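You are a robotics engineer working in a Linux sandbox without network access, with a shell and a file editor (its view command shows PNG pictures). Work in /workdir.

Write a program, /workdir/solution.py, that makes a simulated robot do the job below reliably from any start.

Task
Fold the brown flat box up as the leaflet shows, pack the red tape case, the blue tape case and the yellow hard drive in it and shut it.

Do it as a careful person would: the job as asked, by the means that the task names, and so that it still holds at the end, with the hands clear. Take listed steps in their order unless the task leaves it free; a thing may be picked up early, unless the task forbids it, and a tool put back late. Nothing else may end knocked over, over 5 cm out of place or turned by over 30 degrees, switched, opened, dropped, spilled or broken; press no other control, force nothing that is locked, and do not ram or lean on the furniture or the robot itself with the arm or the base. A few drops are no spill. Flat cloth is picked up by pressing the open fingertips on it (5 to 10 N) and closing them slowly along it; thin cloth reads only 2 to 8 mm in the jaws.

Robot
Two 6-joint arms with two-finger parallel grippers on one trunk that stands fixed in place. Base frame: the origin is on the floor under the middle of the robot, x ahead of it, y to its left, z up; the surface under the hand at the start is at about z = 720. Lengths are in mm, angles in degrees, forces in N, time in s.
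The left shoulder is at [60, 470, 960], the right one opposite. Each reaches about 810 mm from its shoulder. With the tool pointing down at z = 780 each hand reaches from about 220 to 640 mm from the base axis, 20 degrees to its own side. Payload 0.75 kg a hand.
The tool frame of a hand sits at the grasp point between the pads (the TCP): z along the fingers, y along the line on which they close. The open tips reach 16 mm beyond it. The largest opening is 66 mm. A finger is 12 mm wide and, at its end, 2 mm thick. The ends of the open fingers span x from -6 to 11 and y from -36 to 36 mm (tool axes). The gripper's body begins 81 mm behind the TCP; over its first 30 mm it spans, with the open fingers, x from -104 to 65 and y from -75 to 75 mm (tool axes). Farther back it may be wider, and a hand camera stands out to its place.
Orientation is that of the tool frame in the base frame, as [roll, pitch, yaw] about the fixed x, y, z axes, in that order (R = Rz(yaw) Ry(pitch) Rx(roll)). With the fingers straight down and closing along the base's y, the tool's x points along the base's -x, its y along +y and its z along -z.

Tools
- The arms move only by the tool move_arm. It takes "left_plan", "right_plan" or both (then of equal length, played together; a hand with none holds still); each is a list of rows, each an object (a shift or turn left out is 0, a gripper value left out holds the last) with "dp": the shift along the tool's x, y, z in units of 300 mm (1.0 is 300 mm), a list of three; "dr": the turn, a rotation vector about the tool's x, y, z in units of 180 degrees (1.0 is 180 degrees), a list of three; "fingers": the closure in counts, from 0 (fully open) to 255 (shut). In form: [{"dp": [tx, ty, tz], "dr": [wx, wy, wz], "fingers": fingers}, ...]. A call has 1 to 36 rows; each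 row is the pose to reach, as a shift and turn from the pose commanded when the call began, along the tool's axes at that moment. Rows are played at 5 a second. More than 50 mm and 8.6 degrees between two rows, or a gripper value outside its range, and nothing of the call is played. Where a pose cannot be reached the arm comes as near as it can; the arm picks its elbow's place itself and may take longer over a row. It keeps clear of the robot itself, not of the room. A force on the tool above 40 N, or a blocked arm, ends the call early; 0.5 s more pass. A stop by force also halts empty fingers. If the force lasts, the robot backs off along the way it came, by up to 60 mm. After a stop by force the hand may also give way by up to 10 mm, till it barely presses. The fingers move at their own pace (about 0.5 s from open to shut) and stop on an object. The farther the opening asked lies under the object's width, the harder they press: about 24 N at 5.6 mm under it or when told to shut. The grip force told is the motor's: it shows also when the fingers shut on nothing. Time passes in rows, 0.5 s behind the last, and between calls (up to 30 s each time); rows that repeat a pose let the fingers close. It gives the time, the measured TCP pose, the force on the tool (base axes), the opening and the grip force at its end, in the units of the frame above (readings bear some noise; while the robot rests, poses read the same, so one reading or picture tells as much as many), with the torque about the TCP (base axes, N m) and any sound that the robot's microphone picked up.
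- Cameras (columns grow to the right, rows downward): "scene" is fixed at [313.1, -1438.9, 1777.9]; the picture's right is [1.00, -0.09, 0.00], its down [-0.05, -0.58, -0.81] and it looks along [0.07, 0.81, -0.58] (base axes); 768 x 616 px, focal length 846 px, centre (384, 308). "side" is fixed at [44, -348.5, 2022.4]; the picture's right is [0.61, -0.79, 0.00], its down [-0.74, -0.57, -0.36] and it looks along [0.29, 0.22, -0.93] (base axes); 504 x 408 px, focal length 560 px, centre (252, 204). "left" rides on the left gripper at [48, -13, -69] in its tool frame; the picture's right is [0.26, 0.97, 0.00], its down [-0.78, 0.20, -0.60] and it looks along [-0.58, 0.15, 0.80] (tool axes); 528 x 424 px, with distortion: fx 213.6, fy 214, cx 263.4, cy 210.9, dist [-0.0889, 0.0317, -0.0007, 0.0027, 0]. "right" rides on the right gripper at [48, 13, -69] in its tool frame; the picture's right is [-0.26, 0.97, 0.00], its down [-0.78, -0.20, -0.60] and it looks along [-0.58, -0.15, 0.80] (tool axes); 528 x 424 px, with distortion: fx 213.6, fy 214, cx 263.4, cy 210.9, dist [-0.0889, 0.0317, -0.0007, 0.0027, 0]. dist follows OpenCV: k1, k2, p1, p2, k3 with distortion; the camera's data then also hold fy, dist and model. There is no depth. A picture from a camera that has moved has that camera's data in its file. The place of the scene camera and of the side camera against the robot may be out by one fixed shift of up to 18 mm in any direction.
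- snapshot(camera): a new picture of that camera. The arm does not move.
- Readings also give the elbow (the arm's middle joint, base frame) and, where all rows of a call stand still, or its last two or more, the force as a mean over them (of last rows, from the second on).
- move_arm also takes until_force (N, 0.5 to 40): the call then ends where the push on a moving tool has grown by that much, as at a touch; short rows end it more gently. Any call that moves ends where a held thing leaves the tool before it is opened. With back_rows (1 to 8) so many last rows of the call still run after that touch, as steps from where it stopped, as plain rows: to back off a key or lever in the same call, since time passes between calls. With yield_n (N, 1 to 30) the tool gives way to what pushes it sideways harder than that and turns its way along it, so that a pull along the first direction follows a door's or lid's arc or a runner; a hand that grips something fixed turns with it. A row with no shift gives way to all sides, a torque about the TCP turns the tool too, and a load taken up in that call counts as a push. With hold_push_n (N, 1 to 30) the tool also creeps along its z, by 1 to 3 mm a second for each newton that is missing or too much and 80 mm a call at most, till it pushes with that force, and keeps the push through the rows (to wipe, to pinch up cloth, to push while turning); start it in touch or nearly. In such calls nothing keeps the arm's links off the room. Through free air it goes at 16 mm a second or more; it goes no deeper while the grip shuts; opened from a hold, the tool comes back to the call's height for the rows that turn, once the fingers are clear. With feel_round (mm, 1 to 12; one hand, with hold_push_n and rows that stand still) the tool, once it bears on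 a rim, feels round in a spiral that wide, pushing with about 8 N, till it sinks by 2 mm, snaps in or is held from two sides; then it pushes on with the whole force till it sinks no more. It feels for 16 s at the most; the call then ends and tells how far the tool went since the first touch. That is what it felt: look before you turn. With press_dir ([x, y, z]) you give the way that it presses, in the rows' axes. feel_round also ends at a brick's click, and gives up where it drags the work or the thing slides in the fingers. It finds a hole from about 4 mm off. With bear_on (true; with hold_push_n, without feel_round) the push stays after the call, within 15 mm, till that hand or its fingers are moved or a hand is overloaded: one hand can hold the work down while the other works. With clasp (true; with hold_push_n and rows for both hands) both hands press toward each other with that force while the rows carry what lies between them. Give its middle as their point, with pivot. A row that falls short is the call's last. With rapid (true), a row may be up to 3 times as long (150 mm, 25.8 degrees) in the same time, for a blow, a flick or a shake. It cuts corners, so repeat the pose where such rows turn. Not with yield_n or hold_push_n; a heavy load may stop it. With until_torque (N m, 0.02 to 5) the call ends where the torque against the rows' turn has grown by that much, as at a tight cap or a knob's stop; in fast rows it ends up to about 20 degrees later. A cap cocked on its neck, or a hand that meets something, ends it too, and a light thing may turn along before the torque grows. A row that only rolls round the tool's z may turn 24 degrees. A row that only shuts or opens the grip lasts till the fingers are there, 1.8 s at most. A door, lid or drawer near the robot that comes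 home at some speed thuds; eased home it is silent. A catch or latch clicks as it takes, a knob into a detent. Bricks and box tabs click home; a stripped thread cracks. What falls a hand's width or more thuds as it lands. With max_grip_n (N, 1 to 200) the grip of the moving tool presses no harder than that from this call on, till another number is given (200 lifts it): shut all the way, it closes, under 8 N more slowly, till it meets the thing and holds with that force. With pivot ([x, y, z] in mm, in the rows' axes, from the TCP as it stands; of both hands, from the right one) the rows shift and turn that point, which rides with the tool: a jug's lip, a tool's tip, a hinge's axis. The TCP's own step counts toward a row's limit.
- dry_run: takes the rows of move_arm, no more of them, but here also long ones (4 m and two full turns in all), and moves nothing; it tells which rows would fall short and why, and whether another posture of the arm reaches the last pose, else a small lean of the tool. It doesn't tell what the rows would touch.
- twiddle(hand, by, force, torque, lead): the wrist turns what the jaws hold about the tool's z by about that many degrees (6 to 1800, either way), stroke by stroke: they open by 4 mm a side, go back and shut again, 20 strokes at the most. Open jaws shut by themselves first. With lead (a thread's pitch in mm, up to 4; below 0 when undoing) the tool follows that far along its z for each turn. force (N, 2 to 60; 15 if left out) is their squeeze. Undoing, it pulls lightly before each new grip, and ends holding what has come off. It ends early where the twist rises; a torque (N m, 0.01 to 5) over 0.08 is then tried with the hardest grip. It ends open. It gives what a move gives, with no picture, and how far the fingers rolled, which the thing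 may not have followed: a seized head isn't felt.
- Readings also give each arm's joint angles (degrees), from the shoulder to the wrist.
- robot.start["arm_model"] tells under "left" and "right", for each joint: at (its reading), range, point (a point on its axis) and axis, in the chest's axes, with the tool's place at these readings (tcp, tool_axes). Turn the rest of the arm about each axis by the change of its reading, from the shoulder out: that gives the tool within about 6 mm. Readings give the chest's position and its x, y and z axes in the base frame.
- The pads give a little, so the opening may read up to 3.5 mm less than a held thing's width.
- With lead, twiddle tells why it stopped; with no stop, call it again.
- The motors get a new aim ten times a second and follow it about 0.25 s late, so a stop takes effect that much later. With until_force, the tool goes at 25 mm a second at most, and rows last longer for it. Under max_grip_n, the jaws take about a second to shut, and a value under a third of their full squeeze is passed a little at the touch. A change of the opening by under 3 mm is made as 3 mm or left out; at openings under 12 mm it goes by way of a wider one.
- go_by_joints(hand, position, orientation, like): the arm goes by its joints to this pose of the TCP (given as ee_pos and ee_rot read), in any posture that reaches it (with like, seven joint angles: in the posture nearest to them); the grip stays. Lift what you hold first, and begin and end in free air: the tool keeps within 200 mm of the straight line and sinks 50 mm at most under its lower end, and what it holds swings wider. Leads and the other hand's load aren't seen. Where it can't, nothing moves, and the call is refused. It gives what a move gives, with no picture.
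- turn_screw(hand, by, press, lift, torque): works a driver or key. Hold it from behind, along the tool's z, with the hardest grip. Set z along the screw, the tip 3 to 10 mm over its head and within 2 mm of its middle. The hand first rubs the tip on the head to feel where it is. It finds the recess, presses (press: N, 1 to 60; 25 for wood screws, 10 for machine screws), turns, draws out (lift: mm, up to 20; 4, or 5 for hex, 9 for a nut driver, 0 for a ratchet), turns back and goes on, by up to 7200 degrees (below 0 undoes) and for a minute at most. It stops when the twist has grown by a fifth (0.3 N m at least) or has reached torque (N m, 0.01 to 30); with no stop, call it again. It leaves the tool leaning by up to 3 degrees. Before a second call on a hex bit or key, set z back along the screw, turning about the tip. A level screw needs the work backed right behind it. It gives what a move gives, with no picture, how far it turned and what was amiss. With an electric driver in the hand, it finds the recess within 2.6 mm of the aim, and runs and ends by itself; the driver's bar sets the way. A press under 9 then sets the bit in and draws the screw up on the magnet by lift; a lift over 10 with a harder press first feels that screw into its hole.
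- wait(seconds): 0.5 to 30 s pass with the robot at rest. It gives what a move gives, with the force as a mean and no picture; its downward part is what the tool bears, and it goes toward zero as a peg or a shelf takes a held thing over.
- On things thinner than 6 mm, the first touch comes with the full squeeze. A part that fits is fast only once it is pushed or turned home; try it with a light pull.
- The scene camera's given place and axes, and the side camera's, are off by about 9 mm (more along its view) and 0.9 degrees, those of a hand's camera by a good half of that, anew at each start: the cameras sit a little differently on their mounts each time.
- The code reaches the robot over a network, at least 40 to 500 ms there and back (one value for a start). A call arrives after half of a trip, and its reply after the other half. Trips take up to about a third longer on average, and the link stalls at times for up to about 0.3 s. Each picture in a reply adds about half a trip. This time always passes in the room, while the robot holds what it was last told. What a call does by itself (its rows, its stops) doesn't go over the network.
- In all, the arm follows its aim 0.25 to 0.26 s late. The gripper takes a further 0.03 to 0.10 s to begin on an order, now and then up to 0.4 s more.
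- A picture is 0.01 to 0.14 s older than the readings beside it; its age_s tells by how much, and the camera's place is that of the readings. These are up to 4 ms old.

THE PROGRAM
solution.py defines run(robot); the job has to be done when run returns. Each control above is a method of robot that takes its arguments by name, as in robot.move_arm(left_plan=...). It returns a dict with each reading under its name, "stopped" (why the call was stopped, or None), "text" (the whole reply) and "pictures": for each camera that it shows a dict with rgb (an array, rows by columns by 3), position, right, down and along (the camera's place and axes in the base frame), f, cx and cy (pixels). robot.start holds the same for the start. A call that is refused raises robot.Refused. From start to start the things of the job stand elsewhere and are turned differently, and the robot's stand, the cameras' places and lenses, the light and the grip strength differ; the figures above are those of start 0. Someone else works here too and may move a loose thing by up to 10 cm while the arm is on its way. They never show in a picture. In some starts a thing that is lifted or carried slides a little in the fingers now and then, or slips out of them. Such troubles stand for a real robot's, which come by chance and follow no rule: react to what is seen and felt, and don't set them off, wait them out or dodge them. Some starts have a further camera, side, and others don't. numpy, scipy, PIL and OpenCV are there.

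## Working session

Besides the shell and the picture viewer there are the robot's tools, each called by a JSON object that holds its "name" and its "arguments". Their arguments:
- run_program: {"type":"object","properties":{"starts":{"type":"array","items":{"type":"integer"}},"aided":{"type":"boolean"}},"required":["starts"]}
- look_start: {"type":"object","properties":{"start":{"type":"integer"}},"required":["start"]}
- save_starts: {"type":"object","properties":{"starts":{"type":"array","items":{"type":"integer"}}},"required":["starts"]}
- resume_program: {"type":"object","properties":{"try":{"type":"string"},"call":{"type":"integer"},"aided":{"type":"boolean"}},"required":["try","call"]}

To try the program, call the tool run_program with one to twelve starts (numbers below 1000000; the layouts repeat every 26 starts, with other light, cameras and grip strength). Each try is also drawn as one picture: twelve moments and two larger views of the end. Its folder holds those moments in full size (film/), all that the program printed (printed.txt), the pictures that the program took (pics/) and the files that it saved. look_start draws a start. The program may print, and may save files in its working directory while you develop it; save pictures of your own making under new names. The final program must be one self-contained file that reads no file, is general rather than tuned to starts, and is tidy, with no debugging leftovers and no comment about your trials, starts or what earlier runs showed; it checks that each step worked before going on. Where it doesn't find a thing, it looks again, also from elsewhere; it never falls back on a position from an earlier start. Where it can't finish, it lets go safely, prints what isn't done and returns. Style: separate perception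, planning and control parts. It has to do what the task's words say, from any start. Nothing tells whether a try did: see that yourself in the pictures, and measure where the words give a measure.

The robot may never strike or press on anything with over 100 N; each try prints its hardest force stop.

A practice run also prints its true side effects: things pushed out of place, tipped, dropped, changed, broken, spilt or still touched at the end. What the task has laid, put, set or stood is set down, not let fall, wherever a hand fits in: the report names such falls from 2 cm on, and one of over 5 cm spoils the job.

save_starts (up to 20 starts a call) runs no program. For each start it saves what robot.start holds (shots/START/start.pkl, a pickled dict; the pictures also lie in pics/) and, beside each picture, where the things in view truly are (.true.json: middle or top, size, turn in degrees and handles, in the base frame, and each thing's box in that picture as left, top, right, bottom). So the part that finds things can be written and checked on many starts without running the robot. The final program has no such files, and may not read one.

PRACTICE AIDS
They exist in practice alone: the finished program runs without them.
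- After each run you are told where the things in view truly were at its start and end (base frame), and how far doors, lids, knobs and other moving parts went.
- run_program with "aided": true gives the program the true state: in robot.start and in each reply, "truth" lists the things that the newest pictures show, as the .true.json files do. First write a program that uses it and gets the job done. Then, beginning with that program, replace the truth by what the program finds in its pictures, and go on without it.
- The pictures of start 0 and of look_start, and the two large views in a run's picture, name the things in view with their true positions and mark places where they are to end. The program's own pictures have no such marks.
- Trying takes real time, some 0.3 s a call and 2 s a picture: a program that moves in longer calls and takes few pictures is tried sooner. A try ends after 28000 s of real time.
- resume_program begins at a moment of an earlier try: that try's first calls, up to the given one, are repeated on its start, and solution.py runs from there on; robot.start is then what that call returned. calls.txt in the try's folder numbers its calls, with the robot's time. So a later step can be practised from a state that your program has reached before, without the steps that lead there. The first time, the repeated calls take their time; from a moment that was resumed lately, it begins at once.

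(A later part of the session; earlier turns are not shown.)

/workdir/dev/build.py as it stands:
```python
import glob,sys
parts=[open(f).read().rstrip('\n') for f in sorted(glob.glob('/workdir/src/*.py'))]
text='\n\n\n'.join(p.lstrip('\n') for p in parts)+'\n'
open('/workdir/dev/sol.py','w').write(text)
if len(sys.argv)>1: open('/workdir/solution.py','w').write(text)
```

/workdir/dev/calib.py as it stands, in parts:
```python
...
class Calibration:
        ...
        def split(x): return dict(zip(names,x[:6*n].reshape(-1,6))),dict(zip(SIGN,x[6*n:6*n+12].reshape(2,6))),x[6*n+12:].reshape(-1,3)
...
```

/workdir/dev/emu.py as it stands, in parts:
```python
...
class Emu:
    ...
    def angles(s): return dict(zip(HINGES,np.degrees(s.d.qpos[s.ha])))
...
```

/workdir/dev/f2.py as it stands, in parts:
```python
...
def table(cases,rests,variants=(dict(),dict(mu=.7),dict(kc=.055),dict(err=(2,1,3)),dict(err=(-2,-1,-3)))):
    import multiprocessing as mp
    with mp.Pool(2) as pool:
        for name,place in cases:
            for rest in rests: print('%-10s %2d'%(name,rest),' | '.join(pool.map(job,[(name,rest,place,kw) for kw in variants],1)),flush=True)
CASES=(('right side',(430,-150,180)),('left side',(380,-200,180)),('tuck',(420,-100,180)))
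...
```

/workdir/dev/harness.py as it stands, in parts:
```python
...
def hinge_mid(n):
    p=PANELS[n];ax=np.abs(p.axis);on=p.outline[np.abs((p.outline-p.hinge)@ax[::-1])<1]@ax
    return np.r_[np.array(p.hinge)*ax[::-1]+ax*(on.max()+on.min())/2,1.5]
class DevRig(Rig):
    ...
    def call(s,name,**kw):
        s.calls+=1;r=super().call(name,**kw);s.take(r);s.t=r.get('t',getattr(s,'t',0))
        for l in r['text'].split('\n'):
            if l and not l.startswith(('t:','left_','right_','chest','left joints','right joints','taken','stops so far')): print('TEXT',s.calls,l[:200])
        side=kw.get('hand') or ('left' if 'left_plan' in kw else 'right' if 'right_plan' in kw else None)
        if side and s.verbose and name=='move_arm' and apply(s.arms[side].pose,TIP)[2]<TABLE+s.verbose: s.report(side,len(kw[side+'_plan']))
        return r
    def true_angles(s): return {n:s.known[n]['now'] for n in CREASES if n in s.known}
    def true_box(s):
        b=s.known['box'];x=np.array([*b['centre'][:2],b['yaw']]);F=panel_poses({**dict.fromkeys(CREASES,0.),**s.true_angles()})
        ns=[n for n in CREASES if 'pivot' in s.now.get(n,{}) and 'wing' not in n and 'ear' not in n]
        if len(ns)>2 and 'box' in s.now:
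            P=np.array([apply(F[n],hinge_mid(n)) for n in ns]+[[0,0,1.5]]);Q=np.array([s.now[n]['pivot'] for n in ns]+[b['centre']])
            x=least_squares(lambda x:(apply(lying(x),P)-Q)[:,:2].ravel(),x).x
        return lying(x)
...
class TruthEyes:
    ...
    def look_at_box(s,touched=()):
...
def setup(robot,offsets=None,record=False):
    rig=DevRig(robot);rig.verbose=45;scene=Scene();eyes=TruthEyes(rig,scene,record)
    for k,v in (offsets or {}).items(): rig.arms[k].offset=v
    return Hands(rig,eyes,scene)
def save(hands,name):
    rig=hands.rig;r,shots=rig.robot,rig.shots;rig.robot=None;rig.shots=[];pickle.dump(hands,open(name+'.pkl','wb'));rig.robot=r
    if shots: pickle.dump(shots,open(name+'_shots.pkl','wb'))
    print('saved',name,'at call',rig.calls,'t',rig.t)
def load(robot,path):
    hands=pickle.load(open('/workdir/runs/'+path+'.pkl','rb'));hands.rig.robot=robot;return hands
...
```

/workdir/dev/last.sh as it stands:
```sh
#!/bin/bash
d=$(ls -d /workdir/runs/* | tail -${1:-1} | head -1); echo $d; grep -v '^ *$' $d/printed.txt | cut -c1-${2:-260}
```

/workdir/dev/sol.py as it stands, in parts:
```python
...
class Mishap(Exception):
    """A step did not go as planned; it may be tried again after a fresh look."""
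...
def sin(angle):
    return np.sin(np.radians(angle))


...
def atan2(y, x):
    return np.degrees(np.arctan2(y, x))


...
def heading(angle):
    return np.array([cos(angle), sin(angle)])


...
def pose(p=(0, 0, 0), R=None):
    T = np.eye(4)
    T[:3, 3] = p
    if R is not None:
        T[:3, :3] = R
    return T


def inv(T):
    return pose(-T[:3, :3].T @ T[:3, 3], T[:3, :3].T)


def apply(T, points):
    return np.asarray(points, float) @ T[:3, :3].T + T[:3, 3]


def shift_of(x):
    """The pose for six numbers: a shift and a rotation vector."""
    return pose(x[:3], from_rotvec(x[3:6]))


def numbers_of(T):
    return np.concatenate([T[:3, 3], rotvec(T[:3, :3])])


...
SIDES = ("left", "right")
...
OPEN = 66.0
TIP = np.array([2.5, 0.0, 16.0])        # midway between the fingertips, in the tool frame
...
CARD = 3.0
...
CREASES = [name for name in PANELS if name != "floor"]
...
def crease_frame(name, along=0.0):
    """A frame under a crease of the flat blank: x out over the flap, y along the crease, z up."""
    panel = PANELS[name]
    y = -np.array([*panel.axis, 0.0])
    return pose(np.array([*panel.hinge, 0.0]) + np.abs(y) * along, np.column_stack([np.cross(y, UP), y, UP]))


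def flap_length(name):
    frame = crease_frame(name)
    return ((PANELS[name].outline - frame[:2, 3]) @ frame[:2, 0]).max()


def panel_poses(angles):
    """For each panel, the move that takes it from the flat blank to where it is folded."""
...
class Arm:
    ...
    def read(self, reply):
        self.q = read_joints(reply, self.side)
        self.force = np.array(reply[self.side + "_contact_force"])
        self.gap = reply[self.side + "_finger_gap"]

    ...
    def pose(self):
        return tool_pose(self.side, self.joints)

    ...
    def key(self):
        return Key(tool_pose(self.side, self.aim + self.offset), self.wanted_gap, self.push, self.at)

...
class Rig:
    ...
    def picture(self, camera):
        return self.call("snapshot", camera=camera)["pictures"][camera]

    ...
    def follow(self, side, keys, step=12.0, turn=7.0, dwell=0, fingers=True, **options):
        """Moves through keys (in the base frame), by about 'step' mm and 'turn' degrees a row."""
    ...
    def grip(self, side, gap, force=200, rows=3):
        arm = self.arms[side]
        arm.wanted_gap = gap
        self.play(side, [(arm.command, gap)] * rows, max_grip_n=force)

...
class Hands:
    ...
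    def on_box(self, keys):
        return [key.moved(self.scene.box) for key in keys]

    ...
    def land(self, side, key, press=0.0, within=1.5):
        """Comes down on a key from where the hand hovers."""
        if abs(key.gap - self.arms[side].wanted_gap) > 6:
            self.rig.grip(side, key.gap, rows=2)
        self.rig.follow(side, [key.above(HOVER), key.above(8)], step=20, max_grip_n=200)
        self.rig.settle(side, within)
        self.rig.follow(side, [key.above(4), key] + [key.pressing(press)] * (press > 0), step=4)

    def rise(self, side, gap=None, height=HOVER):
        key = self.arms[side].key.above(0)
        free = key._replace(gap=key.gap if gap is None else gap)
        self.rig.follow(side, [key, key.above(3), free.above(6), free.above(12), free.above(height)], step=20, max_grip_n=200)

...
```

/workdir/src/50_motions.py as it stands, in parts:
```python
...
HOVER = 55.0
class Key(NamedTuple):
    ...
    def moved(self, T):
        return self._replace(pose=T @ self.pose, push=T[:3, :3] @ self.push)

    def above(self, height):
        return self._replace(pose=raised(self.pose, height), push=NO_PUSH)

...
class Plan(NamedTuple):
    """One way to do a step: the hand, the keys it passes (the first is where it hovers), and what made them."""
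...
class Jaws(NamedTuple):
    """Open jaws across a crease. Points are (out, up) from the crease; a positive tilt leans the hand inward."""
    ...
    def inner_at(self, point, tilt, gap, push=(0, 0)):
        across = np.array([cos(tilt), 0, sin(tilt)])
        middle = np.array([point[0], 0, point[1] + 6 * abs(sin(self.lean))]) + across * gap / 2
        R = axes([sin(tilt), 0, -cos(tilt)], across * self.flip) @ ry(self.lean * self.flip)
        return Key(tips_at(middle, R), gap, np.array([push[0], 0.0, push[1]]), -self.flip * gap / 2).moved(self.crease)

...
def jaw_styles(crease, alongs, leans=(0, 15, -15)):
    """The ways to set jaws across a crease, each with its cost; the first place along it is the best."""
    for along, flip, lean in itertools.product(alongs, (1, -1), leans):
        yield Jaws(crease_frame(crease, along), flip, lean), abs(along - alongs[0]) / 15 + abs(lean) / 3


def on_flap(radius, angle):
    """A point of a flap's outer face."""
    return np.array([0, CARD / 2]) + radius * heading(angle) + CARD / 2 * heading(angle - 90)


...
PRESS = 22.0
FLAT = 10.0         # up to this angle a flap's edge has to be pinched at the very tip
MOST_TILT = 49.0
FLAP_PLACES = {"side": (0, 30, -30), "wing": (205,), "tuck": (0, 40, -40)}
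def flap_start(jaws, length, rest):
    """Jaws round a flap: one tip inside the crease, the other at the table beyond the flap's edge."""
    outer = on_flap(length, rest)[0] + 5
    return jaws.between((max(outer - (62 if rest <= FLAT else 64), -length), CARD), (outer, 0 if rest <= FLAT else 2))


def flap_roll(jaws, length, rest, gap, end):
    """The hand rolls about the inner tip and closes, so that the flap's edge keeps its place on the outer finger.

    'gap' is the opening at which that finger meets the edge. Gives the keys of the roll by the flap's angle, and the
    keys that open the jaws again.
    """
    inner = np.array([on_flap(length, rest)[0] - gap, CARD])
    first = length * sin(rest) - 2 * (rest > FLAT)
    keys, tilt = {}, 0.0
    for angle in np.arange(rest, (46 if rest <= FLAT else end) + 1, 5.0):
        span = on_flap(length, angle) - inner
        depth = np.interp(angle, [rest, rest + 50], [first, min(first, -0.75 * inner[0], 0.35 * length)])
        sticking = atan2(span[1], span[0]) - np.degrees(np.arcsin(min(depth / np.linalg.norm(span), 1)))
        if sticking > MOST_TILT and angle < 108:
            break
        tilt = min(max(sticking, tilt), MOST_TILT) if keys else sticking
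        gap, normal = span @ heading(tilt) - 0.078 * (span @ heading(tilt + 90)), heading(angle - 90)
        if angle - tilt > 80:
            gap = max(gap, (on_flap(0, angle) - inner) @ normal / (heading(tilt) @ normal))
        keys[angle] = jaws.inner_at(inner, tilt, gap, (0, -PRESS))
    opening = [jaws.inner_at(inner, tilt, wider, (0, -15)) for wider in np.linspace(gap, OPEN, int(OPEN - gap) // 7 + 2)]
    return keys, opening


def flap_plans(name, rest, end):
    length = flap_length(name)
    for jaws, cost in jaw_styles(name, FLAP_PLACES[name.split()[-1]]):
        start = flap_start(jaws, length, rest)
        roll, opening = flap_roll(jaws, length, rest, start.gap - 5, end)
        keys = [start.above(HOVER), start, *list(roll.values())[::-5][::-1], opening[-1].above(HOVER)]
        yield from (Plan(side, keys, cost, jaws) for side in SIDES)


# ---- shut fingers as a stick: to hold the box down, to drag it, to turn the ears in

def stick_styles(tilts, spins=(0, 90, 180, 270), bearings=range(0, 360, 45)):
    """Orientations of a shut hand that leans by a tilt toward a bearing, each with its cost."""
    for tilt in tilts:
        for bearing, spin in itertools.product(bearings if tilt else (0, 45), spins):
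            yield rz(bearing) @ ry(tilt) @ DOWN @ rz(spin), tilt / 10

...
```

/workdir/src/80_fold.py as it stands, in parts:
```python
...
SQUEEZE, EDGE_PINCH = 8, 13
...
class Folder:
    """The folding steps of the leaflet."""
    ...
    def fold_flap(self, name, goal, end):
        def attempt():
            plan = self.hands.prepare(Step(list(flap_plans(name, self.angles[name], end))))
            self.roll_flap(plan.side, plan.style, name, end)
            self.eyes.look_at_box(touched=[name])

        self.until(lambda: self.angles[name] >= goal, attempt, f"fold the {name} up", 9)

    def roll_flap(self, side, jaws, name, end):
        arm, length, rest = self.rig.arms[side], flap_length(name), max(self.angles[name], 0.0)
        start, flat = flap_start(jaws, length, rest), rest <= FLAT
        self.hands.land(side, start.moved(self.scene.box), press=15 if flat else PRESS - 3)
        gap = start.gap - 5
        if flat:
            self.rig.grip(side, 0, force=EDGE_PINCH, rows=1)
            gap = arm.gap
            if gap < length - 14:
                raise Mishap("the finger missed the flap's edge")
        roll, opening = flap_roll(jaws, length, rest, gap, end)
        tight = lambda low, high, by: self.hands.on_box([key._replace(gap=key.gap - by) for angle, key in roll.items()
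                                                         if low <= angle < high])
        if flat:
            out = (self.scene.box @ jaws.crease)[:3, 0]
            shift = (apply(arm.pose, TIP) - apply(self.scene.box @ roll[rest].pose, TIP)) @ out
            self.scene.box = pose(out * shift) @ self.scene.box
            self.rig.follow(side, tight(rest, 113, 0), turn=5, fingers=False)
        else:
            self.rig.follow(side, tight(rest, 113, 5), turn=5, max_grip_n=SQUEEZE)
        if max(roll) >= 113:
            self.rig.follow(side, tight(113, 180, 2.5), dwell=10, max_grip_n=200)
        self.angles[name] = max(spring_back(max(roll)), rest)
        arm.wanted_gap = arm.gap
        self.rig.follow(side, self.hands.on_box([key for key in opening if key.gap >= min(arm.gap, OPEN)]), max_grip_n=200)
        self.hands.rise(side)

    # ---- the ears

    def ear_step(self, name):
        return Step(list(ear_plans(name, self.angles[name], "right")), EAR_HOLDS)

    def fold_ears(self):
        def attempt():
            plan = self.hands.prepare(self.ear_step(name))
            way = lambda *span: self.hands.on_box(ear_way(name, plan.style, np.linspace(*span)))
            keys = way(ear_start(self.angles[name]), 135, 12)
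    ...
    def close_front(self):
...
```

View /workdir/viz/m.png

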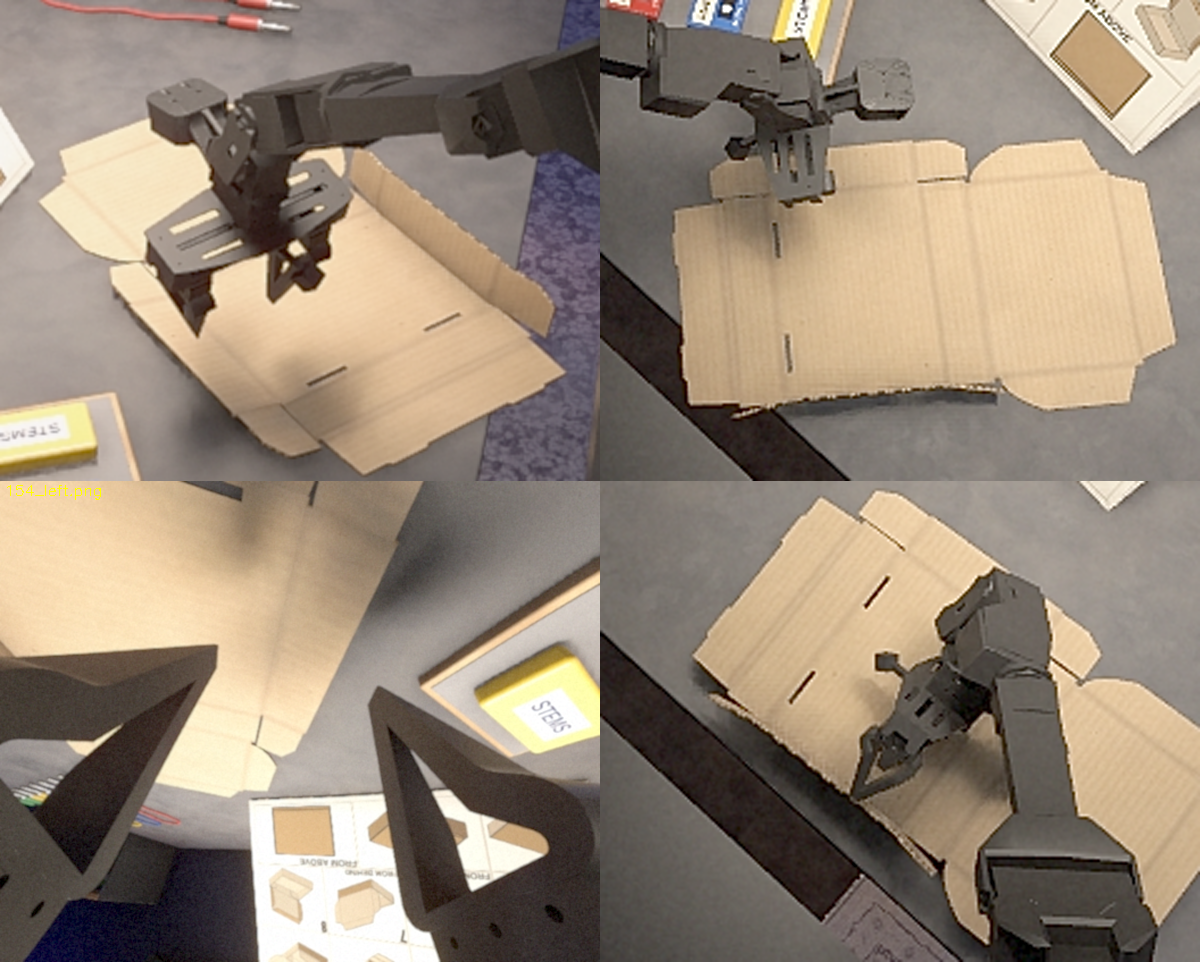

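```bash
cd /workdir; cat > solution.py <<'E'
import sys; sys.path.insert(0,'/workdir/dev')
from harness import *
@guard
def run(robot):
    import exp
    old,kw=pickle.load(open('/workdir/runs/007_start17/cal.pkl','rb'))
    hands=setup(robot,{k:a.offset for k,a in old.arm.items()});rig=hands.rig;rig.verbose=0;arm=rig.arms['right']
    def say(w):
        rig.picture('side');k=rig.now;ns=[n for n in CREASES if 'pivot' in k.get(n,{}) and 'wing' not in n and 'ear' not in n];F=panel_poses({**dict.fromkeys(CREASES,0.),**rig.true_angles()})
        P=np.array([apply(F[n],hinge_mid(n)) for n in ns]);Q=np.array([k[n]['pivot'] for n in ns])
        x=least_squares(lambda x:(apply(shift_of(x),P)-Q).ravel(),numbers_of(rig.true_box())).x;B=shift_of(x)
        print(w,'box',B[:3,3],'normal',B[:3,2]*100,'tips',[apply(inv(B)@arm.pose,TIP+[0,s*arm.gap/2,0]) for s in(1,-1)],'gap',arm.gap,'F',arm.force,rig.true_angles()['right side'])
        pickle.dump((B,arm.joints,arm.gap,rig.true_angles()),open(w+'.pkl','wb'))
    say('start')
    for i in range(6):
        rig.follow('right',[arm.key.above(9)]);say('up%d'%i)
    rig.picture('scene');rig.picture('right')
    rig.call('wait',seconds=5);say('waited')
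    rig.follow('right',[arm.key.above(30)]);say('more')
E
```

```text
(no output)
```

{"name": "resume_program", "arguments": {"try": "021_start17", "call": 107, "aided": true}}

```text
start 17: the program ran to its end; ended at 140 s after 19 calls; force stops 1, the hardest at 40 N; side effects: masters is still touched; picture: runs/022_start17/film.png
truly, at the start (base frame, mm): brown flat box middle [400.0, -77.0, 721.0], turned -178.0 degrees; red tape case middle [481.0, 347.0, 740.0], turned 28.0 degrees; brown flat box inside top [400.0, -79.0, 723.0], turned -178.0 degrees; blue tape case middle [521.0, 272.0, 740.0], turned 28.0 degrees; yellow hard drive middle [561.0, 197.0, 740.0], turned 28.0 degrees; brown flat box right side middle [277.0, -81.0, 721.0], turned to 0.0 degrees (shut 90.0, open 0.0); brown flat box right front ear middle [274.0, 19.0, 721.0], turned to -0.0 degrees (shut 90.0, open 0.0); brown flat box right back ear middle [280.0, -178.0, 721.0], turned to 0.0 degrees (shut 90.0, open 0.0); brown flat box front wall middle [397.0, 21.0, 721.0], turned to -0.0 degrees (shut 90.0, open 0.0); brown flat box wall top middle [397.0, 46.0, 721.0], turned to -0.0 degrees (shut 90.0, open 0.0); brown flat box back wall middle [403.0, -176.0, 721.0], turned to -0.0 degrees (shut 90.0, open 0.0); brown flat box inner wall middle [396.0, 70.0, 721.0], turned to 0.0 degrees (shut 90.0, open 0.0); brown flat box right lid wing middle [293.0, -275.0, 721.0], turned to 0.0 degrees (shut 90.0, open 0.0); brown flat box lid middle [406.0, -269.0, 721.0], turned to 0.0 degrees (shut 90.0, open 0.0); brown flat box left side middle [523.0, -74.0, 721.0], turned to 0.0 degrees (shut 90.0, open 0.0); small work board middle [521.0, 272.0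, 726.0], turned 28.0 degrees
truly, at the end (base frame, mm): brown flat box middle [389.0, -106.0, 827.0], turned -177.0 degrees; red tape case middle [481.0, 347.0, 740.0], turned 28.0 degrees; blue tape case middle [521.0, 272.0, 740.0], turned 28.0 degrees; yellow hard drive middle [561.0, 197.0, 740.0], turned 28.0 degrees; brown flat box right side middle [282.0, -112.0, 825.0], turned to 81.2 degrees (shut 90.0, open 0.0); brown flat box right back ear middle [284.0, -209.0, 825.0], turned to -10.4 degrees (shut 90.0, open 0.0); brown flat box back wall middle [395.0, -204.0, 828.0], turned to -1.0 degrees (shut 90.0, open 0.0); brown flat box right front ear middle [273.0, -12.0, 822.0], turned to -10.4 degrees (shut 90.0, open 0.0); brown flat box front wall middle [384.0, -8.0, 825.0], turned to 0.4 degrees (shut 90.0, open 0.0); brown flat box right lid wing middle [290.0, -306.0, 804.0], turned to 0.2 degrees (shut 90.0, open 0.0); brown flat box lid middle [400.0, -297.0, 828.0], turned to -0.2 degrees (shut 90.0, open 0.0); brown flat box wall top middle [383.0, 17.0, 825.0], turned to 0.3 degrees (shut 90.0, open 0.0); brown flat box inner wall middle [381.0, 41.0, 825.0], turned to 0.2 degrees (shut 90.0, open 0.0); brown flat box left side middle [509.0, -99.0, 854.0], turned to 0.5 degrees (shut 90.0, open 0.0); brown flat box left back ear middle [514.0, -196.0, 855.0], turned to 0.1 degrees (shut 90.0, open 0.0); brown flat box left front ear middle [504.0, 1.0, 852.0], turned to 0.7 degrees (shut 90.0, open 0.0)
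truly, parts that move: brown flat box right side turns from 90 (shut) to 0 (open) degrees: 0 at the start, 0 to 147.7 on the way, 81.2 at the end; brown flat box right front ear turns from 90 (shut) to 0 (open) degrees: -0 at the start, -31.7 to -0 on the way, -10.4 at the end; brown flat box right back ear turns from 90 (shut) to 0 (open) degrees: 0 at the start, -31.7 to 0.1 on the way, -10.4 at the end; brown flat box front wall turns from 90 (shut) to 0 (open) degrees: -0 at the start, -0 to 1.1 on the way, 0.4 at the end; brown flat box wall top turns from 90 (shut) to 0 (open) degrees: -0 at the start, -0 to 0.4 on the way, 0.3 at the end; brown flat box back wall turns from 90 (shut) to 0 (open) degrees: -0 at the start, -1 to 0.2 on the way, -1 at the end; brown flat box inner wall turns from 90 (shut) to 0 (open) degrees: 0 at the start, 0 to 0.2 on the way, 0.2 at the end; brown flat box right lid wing turns from 90 (shut) to 0 (open) degrees: 0 at the start, 0 to 0.3 on the way, 0.2 at the end
```

```bash
cd /workdir; dev/last.sh 1 260 | head -30
```

```text
/workdir/runs/022_start17
start box [ 391.  -105.8  720.1] normal [ -0.5  -0.1 100. ] tips [array([70.5, 30.6,  4.1]), array([114.3,  31.6,  52.6])] gap 65.4 F [6.4 5.9 5.8] 81.3
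up0 box [ 393.1 -104.8  741.1] normal [-6.4  0.4 99.8] tips [array([70.6, 30.3,  2.6]), array([112.6,  31.3,  53.5])] gap 66.0 F [ 3.5  3.6 -2.7] 81.3
up1 box [ 392.7 -104.4  755.4] normal [-13.8   0.2  99. ] tips [array([69.6, 30.5,  3.5]), array([108. ,  31.9,  57.2])] gap 66.0 F [ 5.2  3.6 -3. ] 81.2
up2 box [ 393.3 -103.8  767.1] normal [-18.2  -0.2  98.3] tips [array([70.3, 30.4,  3.8]), array([106.5,  31.8,  59. ])] gap 66.0 F [ 4.9  5.  -3.2] 81.2
up3 box [ 392.3 -103.7  777.1] normal [-20.3  -0.4  97.9] tips [array([70. , 30.6,  3.7]), array([104.9,  31.9,  59.7])] gap 66.0 F [ 4.4  3.3 -4. ] 81.2
up4 box [ 392.4 -104.4  788.1] normal [-21.2  -0.4  97.7] tips [array([70.2, 30. ,  3.7]), array([104.6,  31.5,  60. ])] gap 66.0 F [ 4.4  3.5 -2.6] 81.2
up5 box [ 392.3 -104.4  797.1] normal [-22.1  -0.4  97.5] tips [array([70. , 30. ,  4.3]), array([104. ,  31.3,  60.8])] gap 66.0 F [ 4.3  4.3 -3.3] 81.2
waited box [ 391.3 -104.4  799.4] normal [-22.6  -0.2  97.4] tips [array([69.5, 30.4,  4. ]), array([103. ,  31.8,  60.8])] gap 66.0 F [ 1.7  2.2 -2.4] 81.2
more box [ 389.4 -105.7  825.3] normal [-21.7   0.5  97.6] tips [array([69.9, 30.3,  3.7]), array([103.4,  31.7,  60.5])] gap 66.0 F [ 0.   0.2 -2.4] 81.2
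```

```bash
cd /workdir; cat > solution.py <<'E'
import sys; sys.path.insert(0,'/workdir/dev')
from harness import *
@guard
def run(robot):
    import exp
    old,kw=pickle.load(open('/workdir/runs/007_start17/cal.pkl','rb'))
    hands=setup(robot,{k:a.offset for k,a in old.arm.items()});rig=hands.rig;rig.verbose=0;arm=rig.arms['right']
    def say(w):
        rig.picture('side');k=rig.now;ns=[n for n in CREASES if 'pivot' in k.get(n,{}) and 'wing' not in n and 'ear' not in n];F=panel_poses({**dict.fromkeys(CREASES,0.),**rig.true_angles()})
        P=np.array([apply(F[n],hinge_mid(n)) for n in ns]);Q=np.array([k[n]['pivot'] for n in ns])
        x=least_squares(lambda x:(apply(shift_of(x),P)-Q).ravel(),numbers_of(rig.true_box())).x;B=shift_of(x)
        print(w,'box',B[:3,3],'normal',B[:3,2]*100,'tips',[apply(inv(B)@arm.pose,TIP+[0,s*arm.gap/2,0]) for s in(1,-1)],'gap',arm.gap,'F',arm.force,rig.true_angles()['right side'])
        return B
    B=say('start');J=Jaws(B@crease_frame('right side',30),-1,0)
    for t in (40,30,20,10,3):
        rig.follow('right',[J.inner_at((-31.5,3),t,66,(0,-3))]);say('tilt%d'%t)
        rig.follow('right',[J.inner_at((-31.5,15),t,66)]);B=say('   up')
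        if B[2,3]<722: break
        rig.follow('right',[J.inner_at((-31.5,3),t,66)])
E
```

```text
(no output)
```

{"name": "resume_program", "arguments": {"try": "021_start17", "call": 107, "aided": true}}

```text
start 17: the program ran to its end; ended at 127 s after 5 calls; force stops 0; side effects: none; picture: runs/023_start17/film.png
truly, at the start (base frame, mm): brown flat box middle [400.0, -77.0, 721.0], turned -178.0 degrees; red tape case middle [481.0, 347.0, 740.0], turned 28.0 degrees; brown flat box inside top [400.0, -79.0, 723.0], turned -178.0 degrees; blue tape case middle [521.0, 272.0, 740.0], turned 28.0 degrees; yellow hard drive middle [561.0, 197.0, 740.0], turned 28.0 degrees; brown flat box right side middle [277.0, -81.0, 721.0], turned to 0.0 degrees (shut 90.0, open 0.0); brown flat box right front ear middle [274.0, 19.0, 721.0], turned to -0.0 degrees (shut 90.0, open 0.0); brown flat box right back ear middle [280.0, -178.0, 721.0], turned to 0.0 degrees (shut 90.0, open 0.0); brown flat box front wall middle [397.0, 21.0, 721.0], turned to -0.0 degrees (shut 90.0, open 0.0); brown flat box wall top middle [397.0, 46.0, 721.0], turned to -0.0 degrees (shut 90.0, open 0.0); brown flat box back wall middle [403.0, -176.0, 721.0], turned to -0.0 degrees (shut 90.0, open 0.0); brown flat box inner wall middle [396.0, 70.0, 721.0], turned to 0.0 degrees (shut 90.0, open 0.0); brown flat box right lid wing middle [293.0, -275.0, 721.0], turned to 0.0 degrees (shut 90.0, open 0.0); brown flat box lid middle [406.0, -269.0, 721.0], turned to 0.0 degrees (shut 90.0, open 0.0); brown flat box left side middle [523.0, -74.0, 721.0], turned to 0.0 degrees (shut 90.0, open 0.0); small work board middle [521.0, 272.0, 726.0], turned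 28.0 degrees
truly, at the end (base frame, mm): brown flat box middle [395.0, -103.0, 722.0], turned -177.0 degrees; red tape case middle [481.0, 347.0, 740.0], turned 28.0 degrees; blue tape case middle [521.0, 272.0, 740.0], turned 28.0 degrees; yellow hard drive middle [561.0, 197.0, 740.0], turned 28.0 degrees; brown flat box right side middle [290.0, -109.0, 743.0], turned to 81.2 degrees (shut 90.0, open 0.0); brown flat box right back ear middle [292.0, -207.0, 742.0], turned to -10.4 degrees (shut 90.0, open 0.0); brown flat box back wall middle [401.0, -201.0, 722.0], turned to -0.3 degrees (shut 90.0, open 0.0); brown flat box right front ear middle [280.0, -10.0, 742.0], turned to -10.4 degrees (shut 90.0, open 0.0); brown flat box front wall middle [389.0, -5.0, 722.0], turned to 0.1 degrees (shut 90.0, open 0.0); brown flat box right lid wing middle [293.0, -304.0, 722.0], turned to 0.3 degrees (shut 90.0, open 0.0); brown flat box wall top middle [388.0, 20.0, 722.0], turned to 0.3 degrees (shut 90.0, open 0.0); brown flat box lid middle [406.0, -294.0, 721.0], turned to 0.3 degrees (shut 90.0, open 0.0); brown flat box inner wall middle [387.0, 44.0, 722.0], turned to 0.2 degrees (shut 90.0, open 0.0); brown flat box left side middle [518.0, -96.0, 722.0], turned to 0.4 degrees (shut 90.0, open 0.0); brown flat box left back ear middle [523.0, -194.0, 722.0], turned to 0.1 degrees (shut 90.0, open 0.0); brown flat box left front ear middle [512.0, 4.0, 722.0], turned to 0.5 degrees (shut 90.0, open 0.0)
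truly, parts that move: brown flat box right side turns from 90 (shut) to 0 (open) degrees: 0 at the start, 0 to 81.4 on the way, 81.2 at the end; brown flat box right front ear turns from 90 (shut) to 0 (open) degrees: -0 at the start, -10.4 to -0 on the way, -10.4 at the end; brown flat box right back ear turns from 90 (shut) to 0 (open) degrees: 0 at the start, -10.4 to 0 on the way, -10.4 at the end; brown flat box front wall turns from 90 (shut) to 0 (open) degrees: -0 at the start, -0 to 0.4 on the way, 0.1 at the end; brown flat box wall top turns from 90 (shut) to 0 (open) degrees: -0 at the start, -0 to 0.4 on the way, 0.3 at the end; brown flat box back wall turns from 90 (shut) to 0 (open) degrees: -0 at the start, -0.7 to 0.1 on the way, -0.3 at the end; brown flat box inner wall turns from 90 (shut) to 0 (open) degrees: 0 at the start, 0 to 0.2 on the way, 0.2 at the end; brown flat box right lid wing turns from 90 (shut) to 0 (open) degrees: 0 at the start, 0 to 0.3 on the way, 0.3 at the end
```

```bash
cd /workdir; dev/last.sh 1 260 | head -30
```

```text
/workdir/runs/023_start17
start box [ 391.  -105.8  720.1] normal [ -0.5  -0.1 100. ] tips [array([70.5, 30.6,  4.1]), array([114.3,  31.6,  52.6])] gap 65.4 F [6.4 5.9 5.8] 81.3
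tilt40 box [ 395.  -103.3  720.2] normal [  0.  -0. 100.] tips [array([71. , 30.3,  8.7]), array([122.7,  30.5,  49.8])] gap 66.0 F [ 4.6  4.7 -2.2] 81.2
   up box [ 395.  -103.3  720.2] normal [  0.  -0. 100.] tips [array([71.1, 30. , 22.8]), array([123. ,  30. ,  63.6])] gap 66.0 F [ 4.4  3.2 -2.4] 81.2
```

```bash
cd /workdir; python3 - <<'E'
s=open('src/50_motions.py').read()
a=s.index("def flap_roll(");b=s.index("# ---- shut fingers as a stick")
s=s[:a]+'''def flap_roll(jaws, length, rest, gap, end):
    """The hand rolls about the inner tip and closes, so that the flap's edge keeps its place on the outer finger.

    'gap' is the opening at which that finger meets the edge. Gives the keys of the roll by the flap's angle.
    """
    inner = np.array([on_flap(length, rest)[0] - gap, CARD])
    first, end = length * sin(rest) - 2 * (rest > FLAT), min(end, 46 if rest <= FLAT else 180)
    keys, tilt = {}, 0.0
    for angle in np.linspace(rest, end, int((end - rest) / 5) + 2):
        span = on_flap(length, angle) - inner
        depth = np.interp(angle, [rest, rest + 50], [first, min(first, -0.75 * inner[0], 0.35 * length)])
        sticking = atan2(span[1], span[0]) - np.degrees(np.arcsin(min(depth / np.linalg.norm(span), 1)))
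        if sticking > MOST_TILT and angle < 108:
            break
        tilt = min(max(sticking, tilt), MOST_TILT) if keys else sticking
        gap, normal = span @ heading(tilt) - 0.078 * (span @ heading(tilt + 90)), heading(angle - 90)
        if angle - tilt > 80:
            gap = max(gap, (on_flap(0, angle) - inner) @ normal / (heading(tilt) @ normal))
        keys[angle] = jaws.inner_at(inner, tilt, gap, (0, -PRESS))
    return keys


def flap_release(jaws, tool, gap):
    """From a tool pose and opening, the jaws open and right themselves while the inner tip holds the box.

    A fingertip that is lifted off at a steep slant takes the card along.
    """
    inner, outer = apply(inv(jaws.crease) @ tool, TIP + np.outer([-1, 1], [0, jaws.flip * max(gap, 1) / 2, 0]))
    tilt, steps = atan2(*(outer - inner)[[2, 0]]), np.linspace(0, 1, int(OPEN - gap) // 7 + 3)
    return [jaws.inner_at((inner[0], CARD), np.interp(t, [0.4, 1], [tilt, min(tilt, 28)]), gap + (OPEN - gap) * t, (0, -13))
            for t in steps]


def flap_plans(name, rest, end):
    length = flap_length(name)
    for jaws, cost in jaw_styles(name, FLAP_PLACES[name.split()[-1]]):
        start = flap_start(jaws, length, rest)
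        roll = list(flap_roll(jaws, length, rest, start.gap - 5, end).values())
        free = flap_release(jaws, roll[-1].pose, roll[-1].gap)[-1]
        keys = [start.above(HOVER), start, *roll[::-5][::-1], free.above(HOVER)]
        yield from (Plan(side, keys, cost, jaws) for side in SIDES)


'''+s[b:]
open('src/50_motions.py','w').write(s)
s=open('src/80_fold.py').read()
a=s.index("    def roll_flap(");b=s.index("    # ---- the ears")
s=s[:a]+'''    def roll_flap(self, side, jaws, name, end):
        arm, length, rest = self.rig.arms[side], flap_length(name), max(self.angles[name], 0.0)
        start = flap_start(jaws, length, rest)
        self.hands.land(side, start.moved(self.scene.box), press=15 if rest <= FLAT else PRESS - 3)
        try:
            if rest <= FLAT:
                self.lift_flat_flap(side, jaws, length, rest)
            else:
                self.turn_raised_flap(side, flap_roll(jaws, length, rest, start.gap - 5, end))
        except Mishap as mishap:
            print(f"the {name}: {mishap}")
        arm.wanted_gap = arm.gap
        keys = flap_release(jaws, inv(self.scene.box) @ arm.pose, min(arm.gap, OPEN))
        self.rig.follow(side, self.hands.on_box(keys), max_grip_n=200)
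        self.hands.rise(side)

    def lift_flat_flap(self, side, jaws, length, rest):
        arm = self.rig.arms[side]
        self.rig.grip(side, 0, force=EDGE_PINCH, rows=1)
        if arm.gap < length - 14:
            raise Mishap("the finger missed the edge")
        keys = self.hands.on_box(flap_roll(jaws, length, rest, arm.gap, 180).values())
        out = (self.scene.box @ jaws.crease)[:3, 0]
        shift = pose(out * ((apply(arm.pose, TIP) - apply(keys[0].pose, TIP)) @ out))
        self.scene.box, keys = shift @ self.scene.box, [key.moved(shift) for key in keys]
        self.rig.follow(side, keys[:4], turn=5, fingers=False)
        self.rig.follow(side, keys[4:], turn=5, fingers=False, max_grip_n=SQUEEZE)

    def turn_raised_flap(self, side, roll):
        tight = lambda low, high, by: self.hands.on_box([key._replace(gap=key.gap - by) for angle, key in roll.items()
                                                         if low <= angle < high])
        self.rig.follow(side, tight(0, 113, 5), turn=5, max_grip_n=SQUEEZE)
        if max(roll) >= 113:
            self.rig.follow(side, tight(113, 180, 2.5), dwell=10, max_grip_n=200)

'''+s[b:]
open('src/80_fold.py','w').write(s)
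E
python3 dev/build.py; cat > solution.py <<'E'
import sys; sys.path.insert(0,'/workdir/dev')
from harness import *
@guard
def run(robot):
    import exp
    old,kw=pickle.load(open('/workdir/runs/007_start17/cal.pkl','rb'))
    hands=setup(robot,{k:a.offset for k,a in old.arm.items()},record=True);rig=hands.rig;rig.calls=34;F=Folder(hands);hands.eyes.look_at_box()
    F.fold_flap('right side',74,143);F.fold_flap('left side',74,143);save(hands,'sides')
    F.fold_ears();save(hands,'ears')
    rig.verbose=100
    F.close_front();save(hands,'front')
E
cd dev; sed -i 's/end=150/end=143/' f2.py; time python3 -c "
from f2 import *
table(CASES,(0,19,37,55))"
```

```text
right side  0  48>  9 d12 F25 |  48>  9 d11 F29 |  47>  9 d12 F31 |  43>  9 d11 F25 |  47>  9 d18 F33
right side 19  85> 44 d 3 F26 |  84> 43 d 2 F26 |  85> 44 d 3 F26 |  86> 45 d 3 F26 |  86> 45 d 3 F27
right side 37 108> 58 d 3 F40 | 107> 58 d 3 F23 | 107> 58 d 3 F24 | 136> 77 d 1 F24 | 108> 58 d 2 F25
right side 55 141> 80 d 3 F25 | 141> 80 d 3 F26 | 139> 79 d 3 F26 | 140> 79 d 5 F25 | 141> 80 d 5 F30
left side   0  46>  9 d17 F30 |  45> 19 d 5 F31 |  46>  9 d18 F31 |  43> 15 d10 F31 |  46> 20 d 9 F32
left side  19  73> 36 d11 F28 |  70> 35 d13 F28 |  73> 37 d13 F28 |  71> 35 d14 F26 |  19> 19 d 1 F40
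left side  37 106> 57 d 1 F25 | 102> 54 d 2 F33 |  89> 47 d18 F25 | 136> 78 d 2 F27 | 107> 58 d 3 F26
left side  55 140> 80 d 3 F31 | 140> 80 d 2 F32 | 138> 79 d 2 F31 | 140> 79 d 3 F29 | 141> 80 d 3 F33
tuck        0  47> 10 d13 F38 |  47> 20 d 5 F30 |  47> 20 d 8 F27 |  44> 10 d12 F24 |  47> 21 d12 F29
tuck       19 101> 54 d 3 F26 |  99> 53 d 3 F25 | 101> 54 d 3 F26 | 137> 78 d 4 F27 | 104> 56 d 5 F34
tuck       37 138> 78 d 5 F27 | 137> 78 d 5 F28 | 137> 78 d 5 F27 | 137> 78 d 6 F24 | 140> 79 d 5 F28
tuck       55 137> 77 d 5 F28 | 134> 76 d 5 F28 | 128> 73 d 6 F31 | 127> 72 d 7 F26 | 139> 79 d 5 F29
the left side: the right arm was stopped: force limit in row 1
real	1m15.002s
user	2m8.077s
sys	0m0.118s
```

{"name": "resume_program", "arguments": {"try": "007_start17", "call": 34, "aided": true}}

```text
start 17: the program ran to its end; ended at 582 s after 487 calls; force stops 0; side effects: patch red a was pushed out of place; patch red b was pushed out of place; masters is still touched; picture: runs/024_start17/film.png
truly, at the start (base frame, mm): brown flat box middle [400.0, -77.0, 721.0], turned -178.0 degrees; red tape case middle [481.0, 347.0, 740.0], turned 28.0 degrees; brown flat box inside top [400.0, -79.0, 723.0], turned -178.0 degrees; blue tape case middle [521.0, 272.0, 740.0], turned 28.0 degrees; yellow hard drive middle [561.0, 197.0, 740.0], turned 28.0 degrees; brown flat box right side middle [277.0, -81.0, 721.0], turned to 0.0 degrees (shut 90.0, open 0.0); brown flat box right front ear middle [274.0, 19.0, 721.0], turned to -0.0 degrees (shut 90.0, open 0.0); brown flat box right back ear middle [280.0, -178.0, 721.0], turned to 0.0 degrees (shut 90.0, open 0.0); brown flat box front wall middle [397.0, 21.0, 721.0],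 turned to -0.0 degrees (shut 90.0, open 0.0); brown flat box wall top middle [397.0, 46.0, 721.0], turned to -0.0 degrees (shut 90.0, open 0.0); brown flat box back wall middle [403.0, -176.0, 721.0], turned to -0.0 degrees (shut 90.0, open 0.0); brown flat box inner wall middle [396.0, 70.0, 721.0], turned to 0.0 degrees (shut 90.0, open 0.0); brown flat box right lid wing middle [293.0, -275.0, 721.0], turned to 0.0 degrees (shut 90.0, open 0.0); brown flat box lid middle [406.0, -269.0, 721.0], turned to 0.0 degrees (shut 90.0, open 0.0); brown flat box left side middle [523.0, -74.0, 721.0], turned to 0.0 degrees (shut 90.0, open 0.0); small work board middle [521.0, 272.0, 726.0], turned 28.0 degrees
truly, at the end (base frame, mm): brown flat box middle [355.0, -179.0, 721.0], turned -167.0 degrees; red tape case middle [481.0, 347.0, 740.0], turned 28.0 degrees; brown flat box inside top [355.0, -181.0, 723.0], turned -167.0 degrees; blue tape case middle [521.0, 272.0, 740.0], turned 28.0 degrees; yellow hard drive middle [561.0, 197.0, 740.0], turned 28.0 degrees; brown flat box back wall middle [378.0, -275.0, 721.0], turned to 0.2 degrees (shut 90.0, open 0.0); brown flat box right back ear middle [290.0, -276.0, 749.0], turned to 75.1 degrees (shut 90.0, open 0.0); brown flat box inner wall middle [321.0, -37.0, 729.0], turned to 10.6 degrees (shut 90.0, open 0.0); brown flat box left back ear middle [454.0, -236.0, 748.0], turned to 78.5 degrees (shut 90.0, open 0.0); brown flat box right side middle [250.0, -204.0, 742.0], turned to 72.7 degrees (shut 90.0, open 0.0); brown flat box wall top middle [327.0, -60.0, 722.0], turned to 5.7 degrees (shut 90.0, open 0.0); brown flat box front wall middle [332.0, -84.0, 722.0], turned to 0.4 degrees (shut 90.0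, open 0.0); brown flat box left side middle [459.0, -155.0, 742.0], turned to 75.6 degrees (shut 90.0, open 0.0); brown flat box left front ear middle [416.0, -80.0, 749.0], turned to 69.5 degrees (shut 90.0, open 0.0); brown flat box right front ear middle [256.0, -121.0, 750.0], turned to 77.1 degrees (shut 90.0, open 0.0); brown flat box lid middle [399.0, -366.0, 722.0], turned to -0.2 degrees (shut 90.0, open 0.0)
truly, parts that move: brown flat box right side turns from 90 (shut) to 0 (open) degrees: 0 at the start, 0 to 149.7 on the way, 72.7 at the end; brown flat box right front ear turns from 90 (shut) to 0 (open) degrees: -0 at the start, -37.2 to 144.1 on the way, 77.1 at the end; brown flat box right back ear turns from 90 (shut) to 0 (open) degrees: 0 at the start, -37.1 to 140.8 on the way, 75.1 at the end; brown flat box front wall turns from 90 (shut) to 0 (open) degrees: -0 at the start, -0.2 to 0.7 on the way, 0.4 at the end; brown flat box wall top turns from 90 (shut) to 0 (open) degrees: -0 at the start, -0.3 to 5.8 on the way, 5.7 at the end; brown flat box back wall turns from 90 (shut) to 0 (open) degrees: -0 at the start, -0.6 to 0.3 on the way, 0.2 at the end; brown flat box inner wall turns from 90 (shut) to 0 (open) degrees: 0 at the start, 0 to 10.6 on the way, 10.6 at the end; brown flat box right lid wing turns from 90 (shut) to 0 (open) degrees: 0 at the start, 0 to 1 on the way, 0.8 at the end
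```

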